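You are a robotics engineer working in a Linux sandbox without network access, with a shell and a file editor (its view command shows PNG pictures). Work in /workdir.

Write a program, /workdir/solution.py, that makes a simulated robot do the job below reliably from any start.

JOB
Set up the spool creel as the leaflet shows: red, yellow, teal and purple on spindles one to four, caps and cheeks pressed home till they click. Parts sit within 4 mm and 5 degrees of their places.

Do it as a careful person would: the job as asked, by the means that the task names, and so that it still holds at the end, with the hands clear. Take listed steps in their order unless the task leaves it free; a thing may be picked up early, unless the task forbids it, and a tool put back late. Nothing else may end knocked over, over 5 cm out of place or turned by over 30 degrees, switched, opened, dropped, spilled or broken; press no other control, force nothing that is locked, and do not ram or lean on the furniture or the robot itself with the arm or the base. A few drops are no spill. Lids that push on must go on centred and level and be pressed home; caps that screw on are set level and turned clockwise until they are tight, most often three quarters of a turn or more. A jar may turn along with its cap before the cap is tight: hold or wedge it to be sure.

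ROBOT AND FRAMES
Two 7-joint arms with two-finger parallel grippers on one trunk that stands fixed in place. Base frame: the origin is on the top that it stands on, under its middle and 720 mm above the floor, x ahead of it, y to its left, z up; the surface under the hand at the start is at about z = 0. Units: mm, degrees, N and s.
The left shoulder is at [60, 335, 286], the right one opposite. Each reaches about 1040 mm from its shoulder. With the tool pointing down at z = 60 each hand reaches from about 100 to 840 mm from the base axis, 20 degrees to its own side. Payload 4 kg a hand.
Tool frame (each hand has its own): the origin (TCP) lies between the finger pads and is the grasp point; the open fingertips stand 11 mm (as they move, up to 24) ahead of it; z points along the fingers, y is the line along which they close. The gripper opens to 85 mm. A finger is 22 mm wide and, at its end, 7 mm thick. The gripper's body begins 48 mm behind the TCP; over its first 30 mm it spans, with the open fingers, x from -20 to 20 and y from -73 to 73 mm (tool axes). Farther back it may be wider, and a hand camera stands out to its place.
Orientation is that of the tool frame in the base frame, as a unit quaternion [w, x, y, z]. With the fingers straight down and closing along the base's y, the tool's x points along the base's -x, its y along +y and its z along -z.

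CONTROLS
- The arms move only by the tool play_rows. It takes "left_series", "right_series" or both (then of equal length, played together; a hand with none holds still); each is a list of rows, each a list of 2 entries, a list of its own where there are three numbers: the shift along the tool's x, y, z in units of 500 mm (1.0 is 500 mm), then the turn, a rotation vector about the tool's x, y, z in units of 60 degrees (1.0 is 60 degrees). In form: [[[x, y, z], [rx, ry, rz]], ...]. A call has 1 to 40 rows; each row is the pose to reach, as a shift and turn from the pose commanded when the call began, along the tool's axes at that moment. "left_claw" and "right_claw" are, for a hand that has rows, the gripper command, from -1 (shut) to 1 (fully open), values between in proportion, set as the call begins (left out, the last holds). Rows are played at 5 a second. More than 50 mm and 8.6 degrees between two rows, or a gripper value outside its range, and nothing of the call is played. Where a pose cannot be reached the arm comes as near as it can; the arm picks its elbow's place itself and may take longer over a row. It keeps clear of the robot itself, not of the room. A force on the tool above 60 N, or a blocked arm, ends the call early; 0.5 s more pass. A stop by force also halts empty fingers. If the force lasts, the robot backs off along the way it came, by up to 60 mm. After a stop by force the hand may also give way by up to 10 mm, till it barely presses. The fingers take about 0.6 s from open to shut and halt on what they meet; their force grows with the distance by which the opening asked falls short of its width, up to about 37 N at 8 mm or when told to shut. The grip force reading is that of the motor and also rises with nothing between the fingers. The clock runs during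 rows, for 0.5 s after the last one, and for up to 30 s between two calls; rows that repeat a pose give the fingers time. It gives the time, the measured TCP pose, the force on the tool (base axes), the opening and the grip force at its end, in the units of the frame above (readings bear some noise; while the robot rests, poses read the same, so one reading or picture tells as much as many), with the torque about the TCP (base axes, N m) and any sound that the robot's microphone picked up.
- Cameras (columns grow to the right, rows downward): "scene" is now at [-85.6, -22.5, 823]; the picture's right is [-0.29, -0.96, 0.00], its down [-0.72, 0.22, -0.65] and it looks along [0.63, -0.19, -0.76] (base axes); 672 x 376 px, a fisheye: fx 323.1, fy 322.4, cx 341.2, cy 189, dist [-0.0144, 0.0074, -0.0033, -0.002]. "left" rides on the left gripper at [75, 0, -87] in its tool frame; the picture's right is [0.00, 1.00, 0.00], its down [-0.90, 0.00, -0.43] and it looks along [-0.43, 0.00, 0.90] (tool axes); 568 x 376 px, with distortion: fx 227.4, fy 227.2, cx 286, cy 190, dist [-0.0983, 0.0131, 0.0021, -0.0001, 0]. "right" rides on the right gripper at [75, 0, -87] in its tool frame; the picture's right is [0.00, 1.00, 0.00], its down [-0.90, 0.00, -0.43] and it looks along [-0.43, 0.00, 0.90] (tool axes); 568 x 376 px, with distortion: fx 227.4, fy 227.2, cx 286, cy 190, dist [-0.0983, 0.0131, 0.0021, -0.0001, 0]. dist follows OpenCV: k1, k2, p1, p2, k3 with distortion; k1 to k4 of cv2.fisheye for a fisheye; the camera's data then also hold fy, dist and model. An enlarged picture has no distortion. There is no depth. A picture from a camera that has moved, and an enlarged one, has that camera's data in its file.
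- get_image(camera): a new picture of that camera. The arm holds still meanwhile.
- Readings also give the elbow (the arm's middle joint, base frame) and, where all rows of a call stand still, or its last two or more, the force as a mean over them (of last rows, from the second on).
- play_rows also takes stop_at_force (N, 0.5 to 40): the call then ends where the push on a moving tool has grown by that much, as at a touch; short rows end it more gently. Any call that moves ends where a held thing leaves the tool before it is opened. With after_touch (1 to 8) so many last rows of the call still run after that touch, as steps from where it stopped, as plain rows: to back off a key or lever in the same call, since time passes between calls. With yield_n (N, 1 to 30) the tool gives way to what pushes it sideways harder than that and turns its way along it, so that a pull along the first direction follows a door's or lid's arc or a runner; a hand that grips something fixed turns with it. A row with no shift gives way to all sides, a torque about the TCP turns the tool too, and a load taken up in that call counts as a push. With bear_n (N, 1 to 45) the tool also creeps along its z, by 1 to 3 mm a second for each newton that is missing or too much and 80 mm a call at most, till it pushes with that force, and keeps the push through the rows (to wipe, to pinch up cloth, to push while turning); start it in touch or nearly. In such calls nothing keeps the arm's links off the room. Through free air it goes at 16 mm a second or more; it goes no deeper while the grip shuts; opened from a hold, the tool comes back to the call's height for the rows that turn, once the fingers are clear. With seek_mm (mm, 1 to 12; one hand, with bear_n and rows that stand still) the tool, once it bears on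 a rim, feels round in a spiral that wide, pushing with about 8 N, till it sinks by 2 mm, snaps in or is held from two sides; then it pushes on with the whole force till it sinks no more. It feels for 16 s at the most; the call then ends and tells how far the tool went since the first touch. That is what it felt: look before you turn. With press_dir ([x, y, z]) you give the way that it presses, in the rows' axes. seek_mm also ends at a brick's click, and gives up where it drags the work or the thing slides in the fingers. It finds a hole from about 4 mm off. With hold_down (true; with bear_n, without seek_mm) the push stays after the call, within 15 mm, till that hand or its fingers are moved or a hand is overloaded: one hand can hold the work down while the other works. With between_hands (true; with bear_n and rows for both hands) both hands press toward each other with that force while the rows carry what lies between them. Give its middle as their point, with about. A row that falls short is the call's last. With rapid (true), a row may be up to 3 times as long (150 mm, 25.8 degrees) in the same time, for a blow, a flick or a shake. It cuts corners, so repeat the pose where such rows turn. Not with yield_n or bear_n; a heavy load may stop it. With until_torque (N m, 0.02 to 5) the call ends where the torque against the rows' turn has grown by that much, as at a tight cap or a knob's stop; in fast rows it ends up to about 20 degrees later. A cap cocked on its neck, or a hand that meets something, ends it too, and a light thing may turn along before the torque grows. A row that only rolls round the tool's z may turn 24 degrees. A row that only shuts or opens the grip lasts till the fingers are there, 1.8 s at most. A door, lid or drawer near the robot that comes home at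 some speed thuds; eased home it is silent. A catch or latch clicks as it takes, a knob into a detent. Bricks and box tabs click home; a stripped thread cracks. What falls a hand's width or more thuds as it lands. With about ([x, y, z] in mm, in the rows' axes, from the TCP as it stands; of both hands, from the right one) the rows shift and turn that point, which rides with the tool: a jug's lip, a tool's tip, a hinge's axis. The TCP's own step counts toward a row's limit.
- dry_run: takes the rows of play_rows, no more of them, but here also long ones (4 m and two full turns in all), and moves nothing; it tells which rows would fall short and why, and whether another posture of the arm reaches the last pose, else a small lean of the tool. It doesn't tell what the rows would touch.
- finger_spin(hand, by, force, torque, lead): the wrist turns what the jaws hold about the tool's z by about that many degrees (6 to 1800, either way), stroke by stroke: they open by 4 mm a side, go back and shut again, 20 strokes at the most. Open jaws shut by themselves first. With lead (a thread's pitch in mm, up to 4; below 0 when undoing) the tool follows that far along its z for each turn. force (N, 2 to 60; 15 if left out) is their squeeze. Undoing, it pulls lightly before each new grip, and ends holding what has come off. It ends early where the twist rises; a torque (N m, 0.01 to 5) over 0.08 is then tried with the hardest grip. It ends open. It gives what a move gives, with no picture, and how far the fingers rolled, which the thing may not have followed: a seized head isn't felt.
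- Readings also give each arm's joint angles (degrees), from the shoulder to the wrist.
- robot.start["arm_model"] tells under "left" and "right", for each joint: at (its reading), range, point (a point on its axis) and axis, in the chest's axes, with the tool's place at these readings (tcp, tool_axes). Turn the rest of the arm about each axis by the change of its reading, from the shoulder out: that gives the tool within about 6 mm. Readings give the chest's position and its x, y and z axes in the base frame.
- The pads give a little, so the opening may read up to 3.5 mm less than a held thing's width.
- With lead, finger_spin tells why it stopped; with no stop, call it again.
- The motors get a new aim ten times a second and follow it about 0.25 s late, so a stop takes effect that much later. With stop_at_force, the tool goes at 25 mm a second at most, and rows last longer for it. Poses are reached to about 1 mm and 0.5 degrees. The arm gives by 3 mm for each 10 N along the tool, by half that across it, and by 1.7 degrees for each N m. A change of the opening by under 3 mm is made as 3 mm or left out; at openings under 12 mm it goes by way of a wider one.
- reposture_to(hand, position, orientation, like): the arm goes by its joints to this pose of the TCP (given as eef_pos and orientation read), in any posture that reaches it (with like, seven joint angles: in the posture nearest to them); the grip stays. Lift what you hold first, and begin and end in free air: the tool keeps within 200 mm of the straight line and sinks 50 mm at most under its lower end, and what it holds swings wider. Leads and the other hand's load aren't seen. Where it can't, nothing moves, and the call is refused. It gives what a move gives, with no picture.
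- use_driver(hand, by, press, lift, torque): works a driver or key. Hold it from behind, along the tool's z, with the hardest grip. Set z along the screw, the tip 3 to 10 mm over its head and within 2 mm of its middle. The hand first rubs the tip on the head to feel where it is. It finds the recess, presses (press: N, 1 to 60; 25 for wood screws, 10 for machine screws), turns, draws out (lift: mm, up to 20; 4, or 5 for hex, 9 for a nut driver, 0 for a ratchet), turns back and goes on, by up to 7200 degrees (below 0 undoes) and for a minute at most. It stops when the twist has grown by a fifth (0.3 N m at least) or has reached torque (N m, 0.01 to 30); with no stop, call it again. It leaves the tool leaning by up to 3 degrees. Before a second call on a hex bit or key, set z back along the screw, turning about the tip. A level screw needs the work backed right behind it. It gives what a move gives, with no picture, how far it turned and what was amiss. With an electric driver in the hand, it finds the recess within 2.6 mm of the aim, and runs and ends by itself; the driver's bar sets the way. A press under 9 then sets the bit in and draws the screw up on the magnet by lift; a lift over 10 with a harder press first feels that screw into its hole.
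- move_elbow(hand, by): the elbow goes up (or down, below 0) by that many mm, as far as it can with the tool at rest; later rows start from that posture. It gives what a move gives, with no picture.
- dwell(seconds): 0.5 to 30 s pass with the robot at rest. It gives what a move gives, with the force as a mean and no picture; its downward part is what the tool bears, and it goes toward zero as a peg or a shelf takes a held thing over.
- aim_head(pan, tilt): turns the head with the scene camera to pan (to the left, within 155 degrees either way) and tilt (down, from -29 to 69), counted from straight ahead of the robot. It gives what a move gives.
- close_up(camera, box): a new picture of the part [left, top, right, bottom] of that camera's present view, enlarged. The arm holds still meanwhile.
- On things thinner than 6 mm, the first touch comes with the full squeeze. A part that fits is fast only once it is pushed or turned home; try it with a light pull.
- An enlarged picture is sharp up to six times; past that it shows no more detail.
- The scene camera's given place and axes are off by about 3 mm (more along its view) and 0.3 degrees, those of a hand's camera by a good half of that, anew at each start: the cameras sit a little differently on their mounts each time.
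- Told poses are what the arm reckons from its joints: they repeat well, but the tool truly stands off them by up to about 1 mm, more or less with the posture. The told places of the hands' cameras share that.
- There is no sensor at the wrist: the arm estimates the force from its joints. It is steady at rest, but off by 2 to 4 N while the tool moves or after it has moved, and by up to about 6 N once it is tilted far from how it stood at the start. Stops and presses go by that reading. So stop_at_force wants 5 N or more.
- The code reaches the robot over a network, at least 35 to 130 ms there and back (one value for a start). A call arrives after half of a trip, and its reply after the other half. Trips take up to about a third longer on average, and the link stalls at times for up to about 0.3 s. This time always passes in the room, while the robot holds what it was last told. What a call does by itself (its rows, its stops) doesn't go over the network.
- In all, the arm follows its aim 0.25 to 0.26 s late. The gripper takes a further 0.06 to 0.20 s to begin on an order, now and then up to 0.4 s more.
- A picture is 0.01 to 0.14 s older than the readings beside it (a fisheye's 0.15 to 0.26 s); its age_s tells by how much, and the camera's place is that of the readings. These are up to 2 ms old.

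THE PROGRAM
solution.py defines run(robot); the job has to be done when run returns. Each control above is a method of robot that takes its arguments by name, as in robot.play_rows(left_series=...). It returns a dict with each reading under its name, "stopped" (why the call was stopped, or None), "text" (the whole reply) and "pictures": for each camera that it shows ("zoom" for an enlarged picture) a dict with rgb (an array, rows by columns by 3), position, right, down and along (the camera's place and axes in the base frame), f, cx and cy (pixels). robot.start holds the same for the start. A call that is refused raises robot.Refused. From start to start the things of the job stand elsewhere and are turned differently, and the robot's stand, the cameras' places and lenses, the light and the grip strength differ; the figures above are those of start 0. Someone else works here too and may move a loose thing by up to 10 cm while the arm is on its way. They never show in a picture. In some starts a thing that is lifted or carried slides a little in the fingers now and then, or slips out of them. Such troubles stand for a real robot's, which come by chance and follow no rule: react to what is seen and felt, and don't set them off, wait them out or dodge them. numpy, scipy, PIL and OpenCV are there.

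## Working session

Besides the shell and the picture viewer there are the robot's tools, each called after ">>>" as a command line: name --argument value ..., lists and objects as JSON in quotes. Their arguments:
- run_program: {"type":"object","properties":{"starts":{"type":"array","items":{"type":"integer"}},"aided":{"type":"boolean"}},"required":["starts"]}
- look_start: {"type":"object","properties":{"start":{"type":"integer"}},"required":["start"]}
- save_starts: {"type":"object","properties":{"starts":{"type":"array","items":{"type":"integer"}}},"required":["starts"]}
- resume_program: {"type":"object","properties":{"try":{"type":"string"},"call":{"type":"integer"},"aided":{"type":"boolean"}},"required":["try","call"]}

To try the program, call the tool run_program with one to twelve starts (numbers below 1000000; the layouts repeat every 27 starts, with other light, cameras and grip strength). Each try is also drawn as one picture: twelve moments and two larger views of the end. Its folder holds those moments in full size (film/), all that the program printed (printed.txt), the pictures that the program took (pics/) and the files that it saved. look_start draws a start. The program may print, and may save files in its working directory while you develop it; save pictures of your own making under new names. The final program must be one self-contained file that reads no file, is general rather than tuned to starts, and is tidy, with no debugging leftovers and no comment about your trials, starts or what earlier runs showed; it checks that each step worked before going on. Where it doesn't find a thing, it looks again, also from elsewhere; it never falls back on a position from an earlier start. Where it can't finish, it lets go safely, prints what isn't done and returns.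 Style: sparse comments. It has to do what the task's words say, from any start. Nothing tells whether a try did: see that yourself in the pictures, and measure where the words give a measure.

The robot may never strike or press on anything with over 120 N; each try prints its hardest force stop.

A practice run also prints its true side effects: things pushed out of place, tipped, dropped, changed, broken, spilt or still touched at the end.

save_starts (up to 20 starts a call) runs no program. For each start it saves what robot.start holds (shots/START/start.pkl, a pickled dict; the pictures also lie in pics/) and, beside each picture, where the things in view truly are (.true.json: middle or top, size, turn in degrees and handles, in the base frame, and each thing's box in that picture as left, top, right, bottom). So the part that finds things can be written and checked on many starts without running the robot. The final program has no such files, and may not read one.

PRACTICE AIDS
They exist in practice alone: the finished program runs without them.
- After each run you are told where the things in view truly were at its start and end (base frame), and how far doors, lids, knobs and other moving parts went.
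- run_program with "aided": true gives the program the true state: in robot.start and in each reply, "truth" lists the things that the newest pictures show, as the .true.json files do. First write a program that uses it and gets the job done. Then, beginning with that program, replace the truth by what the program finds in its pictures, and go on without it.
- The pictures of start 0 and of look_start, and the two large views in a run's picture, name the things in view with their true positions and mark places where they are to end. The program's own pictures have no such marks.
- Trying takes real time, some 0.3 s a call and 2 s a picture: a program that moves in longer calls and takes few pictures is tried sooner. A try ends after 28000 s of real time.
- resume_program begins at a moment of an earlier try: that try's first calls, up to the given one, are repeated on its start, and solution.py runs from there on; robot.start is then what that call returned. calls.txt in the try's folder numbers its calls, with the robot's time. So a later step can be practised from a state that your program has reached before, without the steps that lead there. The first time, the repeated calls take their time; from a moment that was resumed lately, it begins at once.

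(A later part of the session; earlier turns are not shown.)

```bash
cd /workdir && cat src/f_bench.py src/g_plan.py
```

```text
# ---------------------------------------------------------------- how each kind of part is handled

@dataclasses.dataclass
class Grasp:
    pose: np.ndarray        # of the tool in the part's frame
    width: float
    cost: float
    let_go: float           # height over the seat at which the fingers open


def grasps(width, height, depth, tilts, cost=0.0, let_go=0.0, yaw=0):
    """Grasps whose fingertips reach depth beyond the point at that height on the part's axis; the best tilt first."""
    return [Grasp(shift(z=height) @ pointing_down(yaw, tilt) @ shift(z=depth - fingertip(width)), width,
                  cost + 0.7 * rank, let_go) for rank, tilt in enumerate(tilts)]


@dataclasses.dataclass
class Kind:
    solid: Solid
    grasps: list
    turns: np.ndarray       # that leave the part the same
    free: tuple             # 0 for the turn that can't be seen
    entry: float            # height over its seat at which it meets the spindle, slot or notch
    flat: np.ndarray        # how it lies when it has fallen over
    slack: float = 7.0      # how much the fingers open to let go
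    clicks: bool = False

    @property
    def long(self):
        return self.solid.radius > 100


ANY_WAY = np.array([turn(z=yaw) for yaw in range(0, 360, 15)])
TWO_WAYS = ANY_WAY[::12]
EITHER_END = np.concatenate([ANY_WAY, shift(z=70) @ turn(x=180) @ ANY_WAY])
ROLLED = np.concatenate([TWO_WAYS @ turn(x=roll) for roll in (0, -8, 8, -14, 14, -20, 20, -28, 28)])
ROUND, ANGULAR = (1, 1, 1, 1, 1, 0), (1, 1, 1, 1, 1, 1)
SLANTS = (45, -45, 55, -35, 35, -55, 90)
KINDS = {
    "washer": Kind(WASHER, grasps(38, 2.5, 3, (32, 26, 40), let_go=6) + grasps(38, 0, 0.5, (0,), 12, let_go=25),
                   ANY_WAY, ROUND, TIP - 25.5, np.eye(4)),
    "spool": Kind(SPOOL, grasps(51.5, 55, 15, (0, 12, -12, 25, 38)) + grasps(49, 40, 12, SLANTS, 8),
                  EITHER_END, ROUND, TIP - 30, shift(-35, 0, 25.8) @ turn(y=90)),
    "cap": Kind(CAP, grasps(21, 10, 6, (0, 12, -12)) + grasps(21, 8, 2.5, SLANTS, 8),
                ANY_WAY, ROUND, TIP - 103.5, shift(-10, 0, 10.4) @ turn(y=90), clicks=True),
    "cheek": Kind(CHEEK, grasps(12, 45, 15, (0, 12, -12, 25, 38)) + grasps(72, 32, -1.5, (45, -45), 12, yaw=90),
                  TWO_WAYS, ANGULAR, 14, shift(z=6) @ turn(x=-90), clicks=True),
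    "reed": Kind(REED, grasps(6, 54, 8, (20, 28, 12, 0)), TWO_WAYS, ANGULAR, 46, shift(0, -31, 7.2) @ turn(x=-90)),
    "bar": Kind(BAR, grasps(9.5, 0, 6, (12, 0, 22), let_go=3), ROLLED, (1, 1, 1, 0, 1, 1), 22, shift(z=8.3), slack=3),
}
SPARE = 13.0
STEPS = [*[("washer", shift(x, y, 25.5)) for x, y in SPINDLES],
         *[(yarn + " spool", shift(x, y, 30)) for yarn, (x, y) in zip(YARNS, SPINDLES)],
         *[("cap", shift(x, y, 103.5)) for x, y in SPINDLES],
         *[("cheek", shift(x, y, 24.5) @ turn(z=90)) for x, y in SLOTS],
         ("reed", shift(0, -40, 36.5)),
         *[("bar", shift(0, y, 65.5)) for y in (-19, -61)]]
IN_RACK = [*[("cheek", shift(x, y, 19.5)) for x, y in CHEEK_PLACES], ("reed", shift(0, -85, 16)),
           *[("bar", shift(0, y, 21)) for y in (25.5, -29.5)]]
FIXTURES = {"leaflet": LEAFLET, "base": BASE, "rack": RACK, "board": BOARD}
TABLE = (-60, 740), (-800, 800)


def kind_of(name):
    return KINDS[name.split()[-1]]


def new_part(name, pose):
    return Thing(kind_of(name).solid, pose, name)


def on_table(pose):
    return shift(*pose[:2, 3]) @ turn(z=yaw_of(pose))


class Bench:
    """What stands on the table, as last seen. Loose parts stand upright by themselves; the others that are still to
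    be fitted are in the rack or have fallen. Placed parts are kept in the base's frame."""

    def __init__(self, hands):
        self.hands = hands
        self.posts = [Thing(POST, shift(*hand.arm.shoulder[:2])) for hand in hands]
        self.mast = Thing(MAST_FOOT, np.eye(4))
        self.room = [Thing(Solid(Piece(3000, 3000, (-500, 0))), np.eye(4)),
                     rod(np.array([0, 0, 90]), np.array([-100, 0, 800]), 25),
                     rod(np.array([-100, -30, 800]), np.array([-100, 30, 800]), 70)]
        self.fixtures, self.scores = {}, {}
        self.spots = grid((0, 680), (-760, 760), 40.0).reshape(-1, 3)
        self.unseen = np.ones(len(self.spots), bool)
        self.loose, self.racked, self.fallen, self.placed = [], [], [], []

    @property
    def base(self):
        return self.fixtures["base"]

    @property
    def parts(self):
        return self.fallen + self.racked + self.loose

    def forget(self, part):
        for parts in (self.loose, self.racked, self.fallen):
            parts[:] = [p for p in parts if p is not part]

    def assembled(self):
        return [part.at(self.base.pose @ part.pose) for part in self.placed]

    def things(self, *without):
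        everything = [*self.fixtures.values(), *self.parts, self.mast, *self.posts]
        return [t for t in everything if t not in without] + self.assembled()

    def obstacles(self, *without):
        """The same with the room; the base comes piece by piece, so that each spindle counts by itself."""
        base = self.fixtures.get("base")
        bits = [Thing(Solid(p), base.pose) for p in BASE.pieces if not p.cut] if base else []
        return self.things(base, *without) + bits + self.room

    def room_around(self, part, things):
        return clearance(place_balls(part.pose[None], part.solid.balls), things, 100).min(initial=100)

    def level_at(self, point, name):
        """The height of what a part at this place would rest on."""
        level = 0.0
        for fixture, top in (("board", 8), ("rack", 6), ("base", DECK)):
            if fixture in self.fixtures:
                spot = apply(inv(self.fixtures[fixture].pose), point)
                if FIXTURES[fixture].pieces[0].distance(spot * [1, 1, 0] + UP) < 0:
                    level = top
                if (fixture, name) == ("board", "washer") and np.linalg.norm(spot[:2] - PEGS, axis=1).min() < 16:
                    level = 16
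        return level

    def find_fixtures(self, views):
        for name, solid in FIXTURES.items():
            if self.scores.get(name, 0) < 1.8 * PATTERNS[name].least:
                area = ((350, 740), (-500, 500)) if name == "leaflet" else TABLE
                for score, pose in PATTERNS[name].search(views, *area)[:1]:
                    if score > self.scores.get(name, 0):
                        self.fixtures[name], self.scores[name] = Thing(solid, pose, name), score
                        if name == "rack":
                            self.racked = [new_part(part, pose @ place) for part, place in IN_RACK]

    def find_walls(self, views):
        x, y = self.fixtures["leaflet"].middle[:2]
        far = PATTERNS["far wall"].search(views, (x + 90, x + 230), (y + 480, y + 480))[0][1][0, 3]
        side = PATTERNS["side wall"].search(views, (500, 500), (-900, -400))[0][1][1, 3]
        self.spots = self.spots[(self.spots[:, 0] < far - 40) & (self.spots[:, 1] > side + 40)]
        self.unseen = np.ones(len(self.spots), bool)
        self.room += [Thing(Solid(Piece((far - 10, 3000), 3000, 3000)), np.eye(4)),
                      Thing(Solid(Piece(3000, (-3000, side + 3), 3000)), np.eye(4))]

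    def yarn_of(self, views, pose):
        """The colour of the spool at this pose, if its side shows."""
        angles = np.radians(np.arange(0, 360, 10))
        side = apply(pose, [(25 * np.cos(a), 25 * np.sin(a), z) for a in angles for z in range(12, 62, 8)])
        shares = np.zeros(len(YARNS))
        for view in views:
            seen = side[view.sees(side, [Thing(SPOOL, pose)])]
            if len(seen) > 5:
                shares = np.maximum(shares, [view.likeness(yarn, seen[None]).mean() for yarn in YARNS])
        return YARNS[shares.argmax()] if shares.max() > 0.2 else None

    def sightings(self, views, name, pattern, x, y):
        """Scores and poses of a pattern, each on the level that a part would rest on there."""
        for score, pose in PATTERNS[pattern].search(views, x, y, 16 if name == "washer" else 0):
            level = self.level_at(pose[:3, 3], name)
            middle = apply(pose, [0, 0, PATTERNS[pattern].marks[0][1]])
            middle = views[0].on_level(views[0].project(middle), middle[2] - pose[2, 3] + level)
            yield score, shift(*middle[:2], level) @ turn(z=yaw_of(pose))

    def take_stock(self, views, x=TABLE[0], y=TABLE[1]):
        """Brings the list of loose parts up to date with what these views show of that area."""
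        screens = self.things(*self.parts) + [part.boxed(10) for part in self.racked + self.fallen]
        screens += [link for hand in self.hands for link in hand.links()[:2]]
        taken = [thing.boxed(3) for thing in self.things(*self.parts, self.fixtures.get("board"))]

        def shows(part, screens, margin):
            top = apply(part.pose, [[a, b, 1.2] for a, b in ((0.6, 0), (-0.6, 0), (0, 0.6), (0, -0.6))] * part.solid.high)
            return np.any([view.sees(top, screens, margin) for view in views], 0).mean()

        found = []
        for name in ("spool", "washer", "cap"):
            for score, pose in self.sightings(views, name, name, x, y):
                part = new_part(name, pose)
                if name == "spool":
                    yarn = self.yarn_of(views, pose)
                    known = [p.name for p in self.loose if p.solid is SPOOL and apart(p.pose, pose) < 15]
                    part.name = f"{yarn} spool" if yarn else known[0] if known and score > 0.5 else None
                if part.name and all(t.distance(part.middle) > 0 for t in taken) and shows(part, screens + found, 0) > 0.6:
                    part.pose, share = fit(views, part, (6, 6, 0.3, 0, 0, 0), screens + found)
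                    if share > 0.62:
                        found.append(part)
                        self.scores[part] = score * share
        for old in self.loose:
            inside = x[0] + 15 < old.middle[0] < x[1] - 15 and y[0] + 15 < old.middle[1] < y[1] - 15
            again = any(p.solid is old.solid and apart(p.pose, old.pose) < 22 for p in found)
            if not again and not (inside and shows(old, screens + found, 20) == 1):
                found.append(old)
        self.loose = found
        within = np.all((self.spots[:, :2] > (x[0], y[0])) & (self.spots[:, :2] < (x[1], y[1])), axis=1)
        self.unseen &= ~(within & np.any([view.sees(self.spots + 10 * UP, screens + found, 10) for view in views], 0))

    def guesses(self, view, name, x, y):
        """The ways that a stray part of that name might stand or lie in this area of a picture."""
        kind, short = kind_of(name), name.split()[-1]
        if short in PATTERNS:
            rests = [np.eye(4), *(ANY_WAY[::2] @ kind.flat if short == "cap" else [])]
            for _, pose in list(self.sightings([view], short, short, x, y))[:8]:
                if short != "spool" or name.startswith(self.yarn_of([view], pose) or ""):
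                    yield from (pose @ rest for rest in rests)
        if "flat " + name in PATTERNS:
            for _, pose in list(self.sightings([view], name, "flat " + name, x, y))[:8]:
                yield from (shift(z=z) @ pose @ kind.flat for z in ((0, 12, 24) if pose[2, 3] == 6 else (0,)))
        yield from (self.fixtures["rack"].pose @ place for part, place in IN_RACK if part == name)
        yield from (self.base.pose @ seat for part, seat in STEPS if part == name)


# ---------------------------------------------------------------- choosing postures and ways

PARKED = np.array([0, -25, 0, 50, 0, 55, 90.0])
CARRY = 138.0


def crowding(gaps, ample, least):
    """A cost that grows as the gaps shrink, and is infinite where one is too small."""
    return np.where(gaps.min(-1) < least, np.inf, (np.clip(1 - gaps / ample, 0, None) ** 2).sum(-1) * 8)


def lift_of(part):
    """How far a part has to rise to pass over everything."""
    return max(CARRY - part.corners()[:, 2].min(), 12)


def upward(lows, rise):
    """Tracks: for each pose, those on the way straight up from it."""
    return np.stack([shift(z=rise * t) @ lows for t in (0, 0.08, 0.2, 0.35, 0.55, 0.75, 1)], 1)


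def aside(poses, ahead):
    """The tool moved so that its camera sees what was under the load."""
    across = unit(poses[..., :3, 1] * [1, 1, 0])
    moved = poses.copy()
    moved[..., :3, 3] += ahead * np.cross(across, UP) + 22 * across
    return moved


def from_above(tools):
    return (tools[:, 2, 2] < -0.5) & (np.abs(tools[:, 2, 1]) < 0.5)


class Planner:
    def __init__(self, bench):
        self.bench = bench
        self.tried, self.shunned = [], []

    def around(self, hand):
        """What the links of this hand's arm have to keep clear of."""
        return self.bench.obstacles(self.bench.posts[self.bench.hands.index(hand)], *self.bench.parts)

    def stances(self, hand, tracks, cost):
        """The best posture at the end of each track of tool poses, with its cost."""
        best, postures = np.full(len(tracks), np.inf), np.zeros((len(tracks), 7))
        things = self.around(hand) + [link for h in self.bench.hands if h is not hand for link in h.links(PARKED)]
        for third in range(-75, 76, 15):
            joints, room = hand.arm.inverse(tracks.reshape(-1, 4, 4), third)
            joints, room = joints.reshape(len(tracks), -1, 7), room.reshape(len(tracks), -1).min(1)
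            here = cost + crowding(room[:, None], 40, 5) + (third / 45) ** 2 + (np.ptp(joints, axis=1).max(1) / 40) ** 2
            for side, posture in self.shunned:
                here += 4 * (side == hand.side) * np.exp(-(np.abs(joints[:, -1] - posture).max(1) / 25) ** 2)
            live = np.flatnonzero(here < best)
            if len(live):
                balls = hand.arm.link_balls(joints[live][:, [0, -1]].reshape(-1, 7)).reshape(len(live), -1, 4)
                here = here[live] + crowding(clearance(balls, things, 70), 70, 12)
                better = live[here < best[live]]
                best[better], postures[better] = here[here < best[live]], joints[better, -1]
        return best, postures

    def room_for(self, tracks, gap, *without, least=0.5):
        """The cost of how near the hand comes to things along each track."""
        gaps = clearance(place_balls(tracks, hand_balls(round(min(gap, 85)))), self.bench.obstacles(*without), 18)
        return crowding(gaps, 18, least) + crowding(gaps, 3, least) / 2 + (tracks[:, 0, 2, 1] / 0.3) ** 2

    def placings(self, part, grasp, tool, *without):
        """The ways to set a part down at its pose, with the tool so in its frame: its poses, the tracks and their costs."""
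        kind = kind_of(part.name)
        seats = (part.pose @ kind.turns)[from_above(part.pose @ kind.turns @ tool)]
        if not len(seats):
            return seats, seats, np.array([np.inf])
        tracks = upward(shift(z=grasp.let_go) @ seats @ tool, lift_of(part) - grasp.let_go)
        tracks = np.concatenate([tracks, aside(tracks[:, -1:], -15 if kind.long else 40)], 1)
        return seats, tracks, self.room_for(tracks, grasp.width + kind.slack, *without, least=-1.5)

    def pick(self, part, seat):
        """The cost, hand, posture over the part, turn of the part and grasp that suit both the part and its seat."""
        kind, best = kind_of(part.name), (np.inf,)
        for grasp in kind.grasps:
            turns = kind.turns[from_above(part.pose @ kind.turns @ grasp.pose)]
            if not len(turns) or grasp.cost > best[0]:
                continue
            ups = upward(part.pose @ turns @ grasp.pose, lift_of(part))
            up_cost = self.room_for(ups, grasp.width + SPARE, part)
            _, downs, down_cost = self.placings(part.at(seat), grasp, grasp.pose, part)
            for hand in self.bench.hands if np.isfinite(up_cost.min() + down_cost.min()) else ():
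                (a, starts), (b, ends) = self.stances(hand, ups, up_cost), self.stances(hand, downs, down_cost)
                total = (a + np.abs(starts - hand.joints).max(1) / 200)[:, None] + b + grasp.cost
                total += np.abs(starts[:, None] - ends).max(2) / 120
                if total.min() < best[0]:
                    i = total.min(1).argmin()
                    best = total.min(), hand, starts[i], turns[i], grasp
        return best

    def place(self, hand, seat):
        """The posture beside the seat, and the part's pose in it."""
        seats, tracks, cost = self.placings(hand.held.at(seat), hand.grasp, inv(hand.held.pose))
        if np.isfinite(cost.min()):
            cost, postures = self.stances(hand, tracks, cost)
            cost += np.abs(postures - hand.joints).max(1) / 120
        if not np.isfinite(cost.min()):
            raise Awkward(f"the {hand.held.name} can't be set down as it is held")
        return postures[cost.argmin()], seats[cost.argmin()]

    def resting_places(self, part):
        """Poses in which the part could lie or stand in the clear, the most open first."""
        bench, kind = self.bench, kind_of(part.name)
        if not kind.long or part.solid is BAR:
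            yield from (bench.fixtures["rack"].pose @ place for name, place in IN_RACK if name == part.name
                        and all(apart(p.pose, bench.fixtures["rack"].pose @ place) > 30 for p in bench.parts if p is not part))
        spots = bench.spots[(bench.spots[:, 0] > 140) & (bench.spots[:, 0] < 540) & (np.abs(bench.spots[:, 1]) < 460)]
        things = bench.things(part) + bench.room[1:]
        room = np.min([thing.distance(spots + 10 * UP) for thing in things], 0) - part.solid.radius
        rests = [*[np.eye(4)] * (kind.free is ROUND), *ANY_WAY[::3] @ kind.flat]
        for i in np.argsort(-np.minimum(room, 90) + np.linalg.norm(spots - part.middle, axis=1) / 20)[:12:4]:
            if room[i] > 5:
                yield from (shift(*spots[i]) @ rest for rest in rests)

    def vantage(self, hand, point, distance, seen_from=()):
        """A posture from which the hand's camera sees the point, and from another side than before."""
        back = shift(*-(LENS + distance * unit(np.array([-0.25, 0, 1]))))
        poses = np.concatenate([shift(*point) @ ANY_WAY @ pointing_down(0, tilt) @ back for tilt in (-15, 0, 15, 35)])
        cost = crowding(clearance(place_balls(poses, hand.balls()), self.bench.obstacles(), 60), 60, 25)
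        cost += 6 * (1 + poses[:, 2, 2])
        for T in seen_from:
            cost += 5 * np.maximum(0, poses[:, :3, 1] @ T[:3, 1]) ** 2
        cost, postures = self.stances(hand, poses[:, None], cost)
        cost += np.abs(postures - hand.joints).max(1) / 120
        return cost.min(), postures[cost.argmin()]

    def pressing(self, hand, part):
        """The posture over a part, and the pose in which the shut fingertips rest on it."""
        top = part.pose @ shift(z=part.solid.high[2]) @ kind_of(part.name).turns
        tools = np.concatenate([top @ pointing_down(0, tilt) @ shift(-11 * np.sign(tilt), 0, -fingertip(0))
                                for tilt in (0, 15, -15)])
        tracks = upward(tools, CARRY - top[0, 2, 3])
        cost = self.room_for(tracks, 0, least=-1.5) + 600 * (1 + tools[:, 2, 2])
        cost, postures = self.stances(hand, tracks, cost)
        cost += np.abs(postures - hand.joints).max(1) / 60
        if not np.isfinite(cost.min()):
            raise Hiccup(f"the fingers can't get at the {part.name} to press it")
        return postures[cost.argmin()], tools[cost.argmin()]

    def is_free(self, hand, way):
        """Whether the arm may swing through these postures; near their ends it may be as close to things as it is there."""
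        joints = np.concatenate([np.linspace(a, b, int(np.abs(b - a).max() / 3) + 2) for a, b in zip(way, way[1:])])
        poses = hand.arm.forward(joints)[0]
        other = [link for h in self.bench.hands if h is not hand for link in h.links()]
        low = Thing(Solid(Piece(3000, 3000, (-500, 75))), np.eye(4))
        gone = np.r_[0, np.cumsum(np.abs(np.diff(joints, axis=0)).max(1))][:, None]
        for balls, things in ((place_balls(poses, hand.balls()), self.bench.obstacles() + other + [low]),
                              (hand.arm.link_balls(joints), self.around(hand) + other)):
            gaps = clearance(balls, things, 25)
            need = np.minimum(np.minimum(gaps[0] + 0.3 * gone, gaps[-1] + 0.3 * (gone[-1] - gone)) - 3, 18)
            if np.any(gaps < need):
                return False
        return True

    def ways(self, hand, goal):
        """Lists of postures that lead to the goal, the plainest first."""
        start = hand.joints
        yield [start, goal]

        def lifted(joints, by):
            higher, room = hand.arm.inverse(shift(z=by) @ hand.arm.forward(joints[None])[0], joints[2])
            return higher[0] if room[0] > 2 else joints

        for by in (40, 100, 200, 300):
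            yield [start, lifted((start + goal) / 2, by), goal]
            yield [start, lifted(start, by), lifted(goal, by), goal]
        random = np.random.default_rng(0)
        for k in range(150):
            a, b = lifted(start, random.uniform(0, 300)), lifted(goal, random.uniform(0, 300))
            middle = lifted(a + (b - a) * random.uniform(size=7), 100) + random.normal(size=7) * (5 + k / 8)
            yield [start, a, np.clip(middle, *(hand.arm.limits + [5, -5]).T), b, goal]

    def travel(self, hand, goal):
        if np.abs(hand.joints - goal).max() < 1:
            return
        way = next((way for way in self.ways(hand, goal) if self.is_free(hand, way)), None)
        if way is None:
            raise Hiccup("the arm finds no free way")
        for a, b in zip(way, way[1:]):
            if np.abs(b - a).max() > 0.5:
                hand.swing(a, b)

    def go(self, hand, goal):
        """Takes this arm to a posture, with the other one out of its way."""
        self.tried = [(hand.side, goal)]
        for other in self.bench.hands:
            if other is not hand and np.abs(other.joints - PARKED).max() > 8:
                self.travel(other, PARKED)
        self.travel(hand, goal)
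```

```bash
cd /workdir && cat src/h_job.py dev/log.py dev/resume.sh dev/build.sh dev/lg.sh dev/lib.py dev/sub.py
```

```text
# ---------------------------------------------------------------- the job

class Changed(Hiccup):
    """Things are not where the plan took them to be."""


class Job:
    def __init__(self, robot):
        reading = dict(robot.start)
        self.robot, self.hands = robot, [Hand(robot, side, reading) for side in ("left", "right")]
        self.bench = Bench(self.hands)
        self.planner = Planner(self.bench)

    # ------------------------------------------------------------ looking

    def overview(self):
        """Three enlarged pictures of the head's camera that cover the table."""
        eye = self.robot.get_image(camera="scene")["pictures"]["scene"]
        K = np.array([[eye["f"], 0, eye["cx"]], [0, eye["fy"], eye["cy"]], [0, 0, 1]])
        axes, views = np.array([eye[k] for k in ("right", "down", "along")]), []
        for y in (-480, 0, 480):
            points = (grid((-40, 720), (y - 380, y + 380), 380.0).reshape(1, -1, 3) - eye["position"]) @ axes.T
            pixels = cv2.fisheye.projectPoints(points, np.zeros(3), np.zeros(3), K, np.array(eye["dist"], float))[0][0]
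            box = np.clip([pixels.min(0), pixels.max(0)], 0, eye["rgb"].shape[1::-1]).astype(int).ravel().tolist()
            views.append(View(self.robot.close_up(camera="scene", box=box)["pictures"]["zoom"]))
        return views

    def survey(self):
        for hand in self.hands:
            hand.swing(hand.joints, PARKED)
        self.hands[0].call("aim_head", pan=0, tilt=69)
        views = self.overview()
        self.bench.find_fixtures(views)
        self.bench.find_walls(views)
        self.bench.take_stock(views)
        self.search(lambda: len(self.bench.fixtures) == len(FIXTURES))

    def look_at(self, point, distance, hands=None, seen_from=()):
        """Brings the camera of the better placed hand over the point."""
        (cost, posture), hand = min(((self.planner.vantage(h, point, distance, seen_from), h) for h in hands or self.hands),
                                    key=lambda option: option[0][0])
        if not np.isfinite(cost):
            raise Hiccup("no camera gets a view of that place")
        self.planner.go(hand, posture)
        return hand

    def search(self, found, near=None):
        """Looks over what hasn't been seen of the table, until found() holds."""
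        bench = self.bench
        while not found() and bench.unseen.any():
            spots = bench.spots[bench.unseen]
            crowd = np.linalg.norm(spots[:, None] - spots, axis=2) < 150
            worth = np.minimum(crowd.sum(1), 20) / (200 + np.linalg.norm(spots - (bench.base.middle if near is None else near), axis=1))
            point = spots[crowd[worth.argmax()]].mean(0)
            bench.unseen[np.flatnonzero(bench.unseen)[crowd[worth.argmax()]]] = False
            try:
                hand = self.look_at(point, 400)
            except Hiccup:
                continue
            bench.find_fixtures([hand.look()])
            self.scan(hand, point, 200)

    def scan(self, hand, point, reach):
        x, y = about(point[0], reach), about(point[1], reach)
        self.bench.take_stock([hand.look(grid(x, y, reach).reshape(-1, 3))], x, y)

    def screens(self, hand, *without):
        return self.bench.things(*without) + ([hand.load] if hand.held else [])

    def find_again(self, hand, name, spread):
        """Fits a fixture to a picture, starting from where it was and from where its colours are."""
        thing = self.bench.fixtures[name]
        view = hand.look(thing.corners(), 40)
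        others = self.screens(hand, thing)
        pose, share = fit([view], thing, spread, others)
        if share < 0.8:
            view = hand.look()
            for _, guess in PATTERNS[name].search([view], about(thing.middle[0], 130), about(thing.middle[1], 130)):
                other = fit([view], thing.at(guess), (8, 8, 1, 0.2, 0.2, 3), others)
                if other[1] > share + 0.1:
                    pose, share = other
        if share < 0.45:
            raise Hiccup(f"the {name} doesn't show clearly")
        return fit([view], thing.at(pose), (1, 1, 2, 0.4, 0.4, 0.4), others)[0]

    def calibrate(self, hand):
        """Finds how the camera sits on its mount, from views of the base from four sides."""
        base, tools, seen = self.bench.base, [], []
        for _ in range(4):
            self.look_at(base.middle, 290, [hand], tools)
            tools.append(hand.pose)
            seen.append(self.find_again(hand, "base", (6, 6, 2, 0.3, 0.3, 2)))
            base.pose = shift(*seen[-1][:2, 3]) @ turn(z=yaw_of(seen[-1]))

        def misfit(x):
            X, B = pose_of(x[:6]), shift(*x[6:9]) @ turn(z=x[9]) @ shift(z=50)
            errors = [numbers(inv(B) @ W @ X @ inv(W) @ S @ shift(z=50)) / np.repeat([0.5, 0.1], 3) for W, S in zip(tools, seen)]
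            return np.r_[np.ravel(errors), x[:6] / np.repeat([2, 0.25], 3), x[8] / 0.7]

        best = least_squares(misfit, np.r_[np.zeros(6), base.pose[:3, 3], yaw_of(base.pose)])
        if np.abs(best.fun).max() > 4:
            raise Changed("the views of the base disagree")
        hand.correction, hand.calibrated = pose_of(best.x[:6]), True
        base.pose = shift(*best.x[6:9]) @ turn(z=best.x[9])

    def study_rack(self):
        rack = self.bench.fixtures["rack"]
        hand = self.look_at(rack.middle, 330)
        if not hand.calibrated:
            self.calibrate(hand)
            self.look_at(rack.middle, 330, [hand])
        before, rack.pose = rack.pose, self.find_again(hand, "rack", (7, 7, 1, 0.2, 0.2, 3))
        for part in self.bench.racked:
            part.pose = rack.pose @ inv(before) @ part.pose
        rack.name = "studied rack"

    # ------------------------------------------------------------ fetching

    def candidates(self, name):
        return [part for part in self.bench.racked + self.bench.loose if part.name == name]

    def next_part(self, name):
        """The part of that name that is surest and lies most freely."""
        bench = self.bench
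        if not kind_of(name).turns is ANY_WAY and bench.fixtures["rack"].name == "rack":
            self.study_rack()
        self.search(lambda: self.candidates(name))
        if not self.candidates(name):
            bench.unseen[:] = True
            raise Hiccup(f"no {name} is to be seen")
        return max(self.candidates(name), key=lambda part: round(bench.scores.get(part, 1), 1))

    def sight(self, hand, part):
        """Looks at the part from above and returns it as it now stands."""
        if part in self.bench.racked:
            return part
        self.scan(hand, part.middle, 130)
        there = [p for p in self.candidates(part.name) if apart(p.pose, part.pose) < 22]
        if not there:
            raise Changed(f"the {part.name} is not where it was")
        return there[0]

    def fetch(self, part, seat):
        kind = kind_of(part.name)
        hand, posture, spin, grasp = self.planner.pick(part, seat)
        if not hand.calibrated:
            self.calibrate(hand)
        self.planner.go(hand, posture)
        self.tried = hand.side, posture
        hand.open(kind.width + kind.spare, rest=1)
        rise = CARRY - part.pose[2, 3] - kind.solid.low[2]
        part = self.sight(hand, part)
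        spread = (3, 3, 1, FLAT, FLAT, FLAT) if kind.turns is ANY_WAY else (3, 1.5, 0.5, 1.5, 0.2, 1)
        for height in (kind.solid.high[2] - kind.lowest + 12, 0):
            pose, share = fit([hand.look(part.corners(), 10)], part, spread, self.screens(hand, part))
            if share < 0.55:
                raise Hiccup(f"the {part.name} doesn't show clearly")
            part.pose = pose
            tool = part.pose @ spin @ grasp
            if not np.isfinite(self.planner.room_for(upward(tool[None], rise), kind.width + kind.spare, part)[0]):
                raise Changed(f"there is no room for the fingers at the {part.name}")
            if height:
                hand.move(shift(z=hand.pose[2, 3] - tool[2, 3]) @ tool, shift(z=height) @ tool, rest=2)
        hand.move(shift(z=hand.pose[2, 3] - tool[2, 3]) @ tool, tool, stop_at_force=9)
        if apart(hand.pose, tool) > 2.5:
            raise Hiccup(f"the fingers met something on the way to the {part.name}")
        hand.open(0, rest=2)
        if abs(hand.gap - kind.width + 1) > 4:
            raise Hiccup(f"the fingers did not shut on the {part.name}")
        held = inv(hand.pose) @ part.pose @ spin
        held[1, 3] = 0
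        hand.held = part.at(held)
        for parts in (self.bench.loose, self.bench.racked):
            parts[:] = [p for p in parts if p is not part]
        for height, guard in ((25, {"stop_at_force": 20}), (rise, {})):
            reply = hand.move(shift(z=height) @ tool, **guard)
            if reply["stopped"]:
                raise Hiccup(reply["stopped"])
        return hand

    # ------------------------------------------------------------ setting down

    def check_load(self, hand):
        """Measures how the part sits in the fingers."""
        load, kind = hand.load, kind_of(hand.held.name)
        view = hand.look(load.corners(), 8)
        twist = FLAT if kind.turns is ANY_WAY else 0.4
        pose, share = fit([view], load, (2.5, 0.4, 2.5, 0.4, 3, twist))
        if share < 0.5:
            raise Hiccup(f"the {load.name} doesn't show in the fingers")
        hand.held = load.at(inv(hand.pose) @ pose)

    def aim(self, hand, seat):
        """Brings the load beside its seat and measures both. Returns the pose that the load has to reach."""
        base = self.bench.base
        for _ in range(4):
            posture, goal = self.planner.place(hand, base.pose @ seat)
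            planned, goal = goal @ inv(hand.held.pose), inv(base.pose) @ goal
            self.planner.go(hand, posture)
            self.tried = hand.side, posture
            self.check_load(hand)
            pose = self.find_again(hand, "base", (4, 4, 1, 0.2, 0.2, 1))
            base.pose = shift(*pose[:3, 3]) @ turn(z=yaw_of(pose))
            if np.all(np.abs(numbers(inv(planned) @ base.pose @ goal @ inv(hand.held.pose))) < 8):
                break
        kind = kind_of(hand.held.name)
        if kind.entry == KINDS["reed"].entry or kind.turns is ROLLED:
            return base.pose @ goal
        mouth = apply(base.pose @ seat, [(x, y, kind.entry - d) for x in (-22, 22) for y in (-22, 22) for d in (0, 20)])
        local = fit([hand.look(mouth)], base, (0.5, 0.5, 0.2, FLAT, FLAT, FLAT), self.screens(hand, base))[0]
        return local @ goal

    def insert(self, hand, goal):
        kind = kind_of(hand.held.name)

        def tool(height):
            return shift(z=height) @ goal @ inv(hand.held.pose)

        def height():
            return hand.load.pose[2, 3] - goal[2, 3]

        down = (-UP @ tool(0)[:3, :3]).tolist()
        hand.move(tool(height()), tool(kind.entry + 8))
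        hand.settle(tool(kind.entry + 5))
        hand.move(tool(kind.let_go or -3), stop_at_force=8)
        if height() > kind.entry - 5:
            hand.move(hand.pose, rest=5, bear_n=10, seek_mm=4, press_dir=down)
            if height() > kind.entry - 5:
                raise Hiccup(f"the {hand.held.name} doesn't find its way in")

    def press(self, hand, part):
        """Presses a part home from above with the shut fingertips."""
        lean = np.clip(-hand.pose[2, 0] / 0.08, -1, 1)
        tool = hand.pose
        tool[:3, 3] += apply(part.pose, part.solid.high * UP) - apply(tool, [11 * lean, 0, fingertip(0)])
        hand.move(shift(z=tool[2, 3] + 14 - hand.pose[2, 3]) @ hand.pose)
        hand.open(0, rest=1)
        hand.move(shift(z=10) @ tool, shift(z=-8) @ tool, stop_at_force=8)
        for force in (30, 45):
            hand.move(hand.pose, rest=7, bear_n=force, press_dir=(-UP @ tool[:3, :3]).tolist())
            if hand.sounds[-1:] == ["snap"]:
                break
        hand.move(shift(z=12) @ tool)
        hand.open(kind_of(part.name).width + 14, rest=1)

    def let_go(self, hand):
        kind = kind_of(hand.held.name)
        hand.open(kind.width + kind.slack, rest=3)
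        hand.held = None

    def rise(self, hand):
        low = place_balls(hand.pose, hand.balls())
        by = CARRY - (low[:, 2] - low[:, 3]).min()
        if by > 2:
            hand.move(shift(z=by) @ hand.pose)

    def verify(self, hand, name, seat):
        part = new_part(name, self.bench.base.pose @ seat)
        twist = FLAT if kind_of(name).turns is ANY_WAY else 1
        pose, share = fit([hand.look(part.corners(), 15)], part, (1.5, 1.5, 3, 2, 2, twist), self.screens(hand))
        return share

    def recover(self):
        for hand in self.hands:
            if hand.held and hand.gap < kind_of(hand.held.name).width - 5:
                hand.held = None
                self.bench.unseen[:] = True
            if hand.pose[2, 3] < 400:
                self.rise(hand)
                self.scan(hand, hand.pose[:3, 3] * [1, 1, 0], 200)

    def step(self, name, seat):
        for _ in range(5):
            try:
                hand = next((h for h in self.hands if h.held), None) or self.fetch(self.next_part(name), self.bench.base.pose @ seat)
                goal = self.aim(hand, seat)
                hand.sounds.clear()
                self.insert(hand, goal)
                self.let_go(hand)
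                if kind_of(name).clicks and hand.sounds[-1:] != ["snap"]:
                    self.press(hand, new_part(name, goal))
                self.rise(hand)
                self.verify(hand, name, seat)
                self.bench.placed.append(new_part(name, seat))
                return True
            except Hiccup:
                self.recover()
        return False


def run(robot):
    job = Job(robot)
    job.survey()
    for name, seat in STEPS[len(job.bench.placed):]:
        if not job.step(name, seat):
            print("not done", name)
            return


# ---- development logging
import pickle, time, os, traceback, sys
np.set_printoptions(precision=2, suppress=True, linewidth=220)
_LOG = open('log.txt', 'w'); _T = {'t': 0, 'n': 0, 'fit': 0, 'truth': []}
os.makedirs('fits', exist_ok=True)
def log(*a): print('%6.1f #%d' % (_T['t'], _T['n']), *a, file=_LOG, flush=True)
class Spy:
    def __init__(s, r): s.r = r; s.start = r.start; s.Refused = r.Refused
    def __getattr__(s, name):
        f = getattr(s.r, name)
        def g(**k):
            try: r = f(**k)
            except s.r.Refused as e:
                log('REFUSED', name, e); raise
            _T['n'] += 1; _T['t'] = r.get('time_s', _T['t'])
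            if r.get('truth'): _T['truth'] = r['truth']
            if name in ('play_rows', 'reposture_to'):
                side = k.get('hand') or ('left' if 'left_series' in k else 'right')
                opts = {a: (np.round(b, 2).tolist()) for a, b in k.items() if a not in ('hand', 'position', 'orientation', 'like') and 'series' not in a}
                extra = {a: b for a, b in r.items() if b and not a.startswith(('left', 'right', 'chest', 'head ', 'stopped')) and a not in ('text', 'time_s', 'pictures', 'truth')}
                lines = ['STOP' if 'changed by as much' in r['stopped'] else 'STOP ' + r['stopped'][:150]] if r['stopped'] else []
                opts.pop('press_dir', 0)
                log('  ', name[:4], side[0], sys._getframe(2).f_back.f_code.co_name, len(k.get(side + '_series', ())), opts, np.array(r[side + '_eef_pos']), 'q', np.round(r[side + '_joint angles']).astype(int), 'F', np.round(r[side + '_ft_force'], 1), 'gap', r[side + '_finger_gap'], r[side + '_grasp_force'], extra or '', ' | '.join(lines)[:400])
            return r
        return g
_fit = fit
def _overlay(view, thing, others):
    im = (255 * (view.rgb[..., ::-1] / 255.) ** .7).astype('u1').copy()
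    Pp, tn, out = thing.solid.outline(apply(inv(thing.pose), view.eye))
    seen = view.sees(apply(thing.pose, Pp + .35 * out), [thing, *others])
    for u in view.project(apply(thing.pose, Pp[seen])): cv2.circle(im, (int(round(u[0] * 16)), int(round(u[1] * 16))), 12, (255, 255, 0), -1, cv2.LINE_AA, 4)
    return im
def _spec(t):
    for n, v in list(globals().items()):
        if v is t.solid: return n, t.pose, t.name
    return [(p.middle, p.half, p.axis, p.cut, p.drawn) for p in t.solid.pieces], t.pose, t.name
def fit(views, thing, spread, others=()):
    pose, share = _fit(views, thing, spread, others)
    who = sys._getframe(1).f_code.co_name
    if who != 'take_stock':
        _T['fit'] += 1; k = _T['fit']
        tr = _T['truth']; tr = tr.get('things', tr) if isinstance(tr, dict) else tr
        mid = thing.at(pose).middle; c = [t for t in tr if all(w in t['name'] for w in thing.name.split())]
        e = min([mid - t['centre'] for t in c], key=np.linalg.norm) if c else ''
        log('  fit', k, who, thing.name, 'share %.2f' % share, 'moved', numbers(inv(thing.pose) @ pose), 'at', pose[:3, 3], '%.1f' % yaw_of(pose), 'err', e)
        cv2.imwrite('fits/%03d.jpg' % k, _overlay(views[-1], thing.at(pose), others), [1, 88])
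        pickle.dump(dict(views=[dict(rgb=cv2.imencode('.jpg', v.rgb, [1, 97])[1], axes=v.axes, eye=v.eye, f=v.f, centre=v.centre, size=v.size, screens=[_spec(t) for t in v.screens]) for v in views], thing=_spec(thing), spread=spread, others=[_spec(t) for t in others]), open('fits/%03d.pkl' % k, 'wb'))
    return pose, share
def _wrap(cls, name, after=None):
    f = getattr(cls, name)
    def g(self, *a, **k):
        t0 = time.process_time()
        if not after: log(name.upper(), *[x if isinstance(x, str) else getattr(x, 'name', getattr(x, 'side', '')) for x in a])
        try: r = f(self, *a, **k)
        except Hiccup as e:
            if not hasattr(e, 'told'): log('!!', name, type(e).__name__, e); e.told = 1
            raise
        if after: log(name, '%.1fs' % (time.process_time() - t0), after(self, r, *a))
        return r
    setattr(cls, name, g)
for _n in ('step', 'fetch', 'aim', 'calibrate', 'insert', 'study_rack', 'recover', 'verify', 'inspect', 'press'):
    if hasattr(Job, _n): _wrap(Job, _n)
_wrap(Bench, 'take_stock', lambda b, r, *a: ' '.join('%s%.2f@%d,%d,%d' % (p.name[:3], b.scores.get(p, 0), *p.pose[:3, 3]) for p in b.loose))
_wrap(Planner, 'pick', lambda p, r, *a: (r[0].side, r[1].round().tolist(), 'spin', round(yaw_of(r[2])), 'tilt', round(180 - lean_of(r[3]))))
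_wrap(Job, 'calibrate', lambda j, r, h: numbers(h.correction))
def _dump(job):
    b = job.bench
    d = dict(n=_T['n'], start={k: v for k, v in job.robot.start.items() if k in ('arm_model', 'chest position', 'chest axes')},
             pictures={k: {a: (c.shape if a == 'rgb' else c) for a, c in dict(p).items()} for k, p in job.robot.start['pictures'].items()},
             fixtures={k: _spec(t) for k, t in b.fixtures.items()}, spots=b.spots, unseen=b.unseen,
             hands=[(h.correction, h.calibrated) for h in job.hands], scores=[b.scores.get(p, 1) for p in b.loose],
             **{k: [_spec(t) for t in getattr(b, k)] for k in ('room', 'loose', 'racked', 'placed')})
    os.makedirs('state', exist_ok=True); pickle.dump(d, open('state/%d.pkl' % _T['n'], 'wb'))
def _unspec(s):
    sol, pose, name = s
    return Thing(globals()[sol] if isinstance(sol, str) else Solid(*[Piece(*zip(m - h, m + h), axis=a, cut=c, drawn=d) for m, h, a, c, d in sol]), pose, name)
def _load(job):
    d, b = _STATE, job.bench
    b.fixtures = {k: _unspec(t) for k, t in d['fixtures'].items()}; b.spots, b.unseen = d['spots'], d['unseen']
    for k in ('room', 'loose', 'racked', 'placed'): setattr(b, k, [_unspec(t) for t in d[k]])
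    b.scores = {**dict(zip(b.loose, d['scores'])), **{k: 9 for k in b.fixtures}}
    for h, (c, ok) in zip(job.hands, d['hands']): h.correction, h.calibrated = c, ok
    _T['n'] = d['n']
_step = Job.step
def _step2(self, *a):
    _dump(self); return _step(self, *a)
Job.step = _step2
_STATE = None
_run = run
def run(robot):
    spy = Spy(robot)
    if _STATE:
        spy.start = {**robot.start, **_STATE['start'], 'pictures': {k: {**p, 'rgb': np.zeros(p['rgb'], 'u1')} for k, p in _STATE['pictures'].items()}}
        Job.survey = _load
    try: _run(spy)
    except Exception:
        log(traceback.format_exc()); print(traceback.format_exc()[-600:])
    print('sim %.0f s, %d calls, cpu %.0f' % (_T['t'], _T['n'], time.process_time()))
#!/bin/bash
# resume.sh RUN CALL [extra files]: dev build that begins with the state dumped at that call
cd /workdir; r=$1; n=$2; shift 2
python3 -c "
import base64,zlib
print('import base64, zlib; _STATE = pickle.loads(zlib.decompress(base64.b64decode(%r)))' % base64.b64encode(zlib.compress(open('runs/$r/state/$n.pkl','rb').read())))" > /tmp/state.py
dev/build.sh dev/log.py /tmp/state.py "$@"
#!/bin/bash
# build.sh [extra files]: library plus a development script
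cd /workdir; cat src/?_*.py "$@" > solution.py
#!/bin/bash
# lg.sh RUN FROM_PATTERN [TO_PATTERN]
awk -v a="$2" -v b="${3:-zzzz}" '$0~a{p=1} p&&$0~b{exit} p' /workdir/runs/$1/log.txt | sed -E "s/q \[[^]]*\]//; s/ +/ /g; s/\[ /[/g; s/stop_at_force/saf/; s/ \{\}//; s/^ ?[0-9.]+ //" | cut -c1-${W:-190}
import glob,pickle,os,sys,json,time
import numpy as np
np.set_printoptions(precision=2,suppress=True,linewidth=170)
for _f in sorted(glob.glob('/workdir/src/?_*.py')): exec(compile(open(_f).read(),_f,'exec'))
from mont import mont
def P(n,d): return pickle.load(open(f'/workdir/runs/{d}/{n}.pkl','rb'))
def draw(view,things,others=(),gamma=0.7,scale=1):
    im=(255*(view.rgb[...,::-1]/255.)**gamma).astype('u1').copy()
    im=cv2.resize(im,None,fx=scale,fy=scale,interpolation=cv2.INTER_CUBIC)
    for t in things:
        Pp,tn,out=t.solid.outline(apply(inv(t.pose),view.eye))
        seen=view.sees(apply(t.pose,Pp+.35*out),[*things,*others])
        for u in view.project(apply(t.pose,Pp[seen])):
            u=(u+.5)*scale-.5
            cv2.circle(im,(int(round(u[0]*16)),int(round(u[1]*16))),14,(255,255,0),-1,cv2.LINE_AA,4)
    return im
def show(T): return np.r_[T[:3,3],rotvec(T)]
def V(n,d):
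    v=View.__new__(View); v.__dict__.update(P(n,d))
    if d=='008_start0': v.centre=v.centre-.5
    if hasattr(v,'tool'): v.screens=[Thing(fingers(round(v.gap)),v.tool)]
    return v
def bundle(make,dims,free,groups,T0,prior=(1.5,1.5,1.5,.2,.2,.2),others=(),iters=6,first=(2,2,2,.3,.3,.7)):
    """fit dims and one pose per group of views"""
    dims=dict(dims); T0s=T0 if isinstance(T0,list) else [T0]*len(groups)
    poses=[fit(g,Thing(make(**dims),T),first,others)[0].pose for g,T in zip(groups,T0s)]
    n=len(free); prior=np.array(prior)
    for it in range(iters):
        S=make(**dims); A=np.eye(n+6*len(groups))*1e-1; b=np.zeros(len(A)); res=[]
        for gi,g in enumerate(groups):
            sl=slice(n+6*gi,n+6*gi+6); A[sl,sl]+=np.diag(prior**-2.); b[sl]-=show(inv(T0s[gi])@poses[gi])/prior**2
            for v in g:
                t=Trace(v,Thing(S,poses[gi]),others,np.array([1,1,1,0,0,0.]))
                if len(t.pixels)<4: continue
                off,w=t.nearest_edges(np.zeros(6),[1,.8,.6,.4,.3,.3,.3,.3][it]); w=w/(0.5**2+(0.15*t.scale)**2)
                Pp=t.P; own=np.argmin([np.abs(p.distance(Pp))+np.abs(np.sort(np.abs(np.abs(Pp-p.middle)-p.half),1)[:,1] if p.axis is None else 0)+(0 if p.drawn else 9) for p in S.pieces],0)
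                J=np.zeros((len(Pp),len(A))); J[:,sl]=t.slope
                for k,name in enumerate(free):
                    S2=make(**{**dims,name:dims[name]+.1})
                    m=np.array([p.middle for p in S.pieces])[own];h=np.array([p.half for p in S.pieces])[own]
                    m2=np.array([p.middle for p in S2.pieces])[own];h2=np.array([p.half for p in S2.pieces])[own]
                    J[:,k]=((v.project(apply(poses[gi],m2+(Pp-m)/h*h2))-t.pixels)*t.normals).sum(1)*10
                A+=J.T@(J*w[:,None]); b+=J.T@(off*w); res.append(np.sqrt(np.sum(w*(off/t.scale)**2)/w.sum()))
        x=np.linalg.solve(A,b)
        for k,name in enumerate(free): dims[name]+=x[k]
        poses=[T@shift(*x[n+6*i:n+6*i+3])@turn(*x[n+6*i+3:n+6*i+6]) for i,T in enumerate(poses)]
    sd=np.sqrt(np.diag(np.linalg.inv(A)))
    print({k:'%.2f+-%.2f'%(dims[k],sd[i]) for i,k in enumerate(free)},'rms',np.array(res))
    for T in poses: print('  ',show(T))
    return make(**dims),poses
def truth(s):
    out=[]
    for f in sorted(glob.glob(f'/workdir/shots/{s}/pics/*.true.json')):
        for t in json.load(open(f))['things']:
            if not any(o['name']==t['name'] and o['centre']==t['centre'] for o in out): out.append(t)
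    return out
SURV=(0,1,3,7,11,12,13,14,16,17,18,19)
def unspec(s):
    sol,pose,name=s
    if isinstance(sol,str): sol=globals()[sol]
    else: sol=Solid(*[Piece(*zip(m-h,m+h),axis=a,cut=c,drawn=d) for m,h,a,c,d in sol])
    return Thing(sol,pose,name)
def F(run,k):
    d=pickle.load(open(f'/workdir/runs/{run}/fits/{k:03d}.pkl','rb')); vs=[]
    for x in d['views']:
        v=View.__new__(View); v.__dict__.update(x); v.rgb=cv2.imdecode(x['rgb'],1); v.screens=[unspec(s) for s in x['screens']]; vs.append(v)
    return vs,unspec(d['thing']),d['spread'],[unspec(s) for s in d['others']]
def sub(f,*pairs):
    s=open(f).read()
    for a,b in zip(pairs[::2],pairs[1::2]):
        assert s.count(a)==1,(f,a,s.count(a))
        s=s.replace(a,b)
    open(f,'w').write(s)
def between(f,a,b,new):
    s=open(f).read(); i=s.index(a); j=s.index(b,i) if b else len(s)
    open(f,'w').write(s[:i]+new+s[j:])
```

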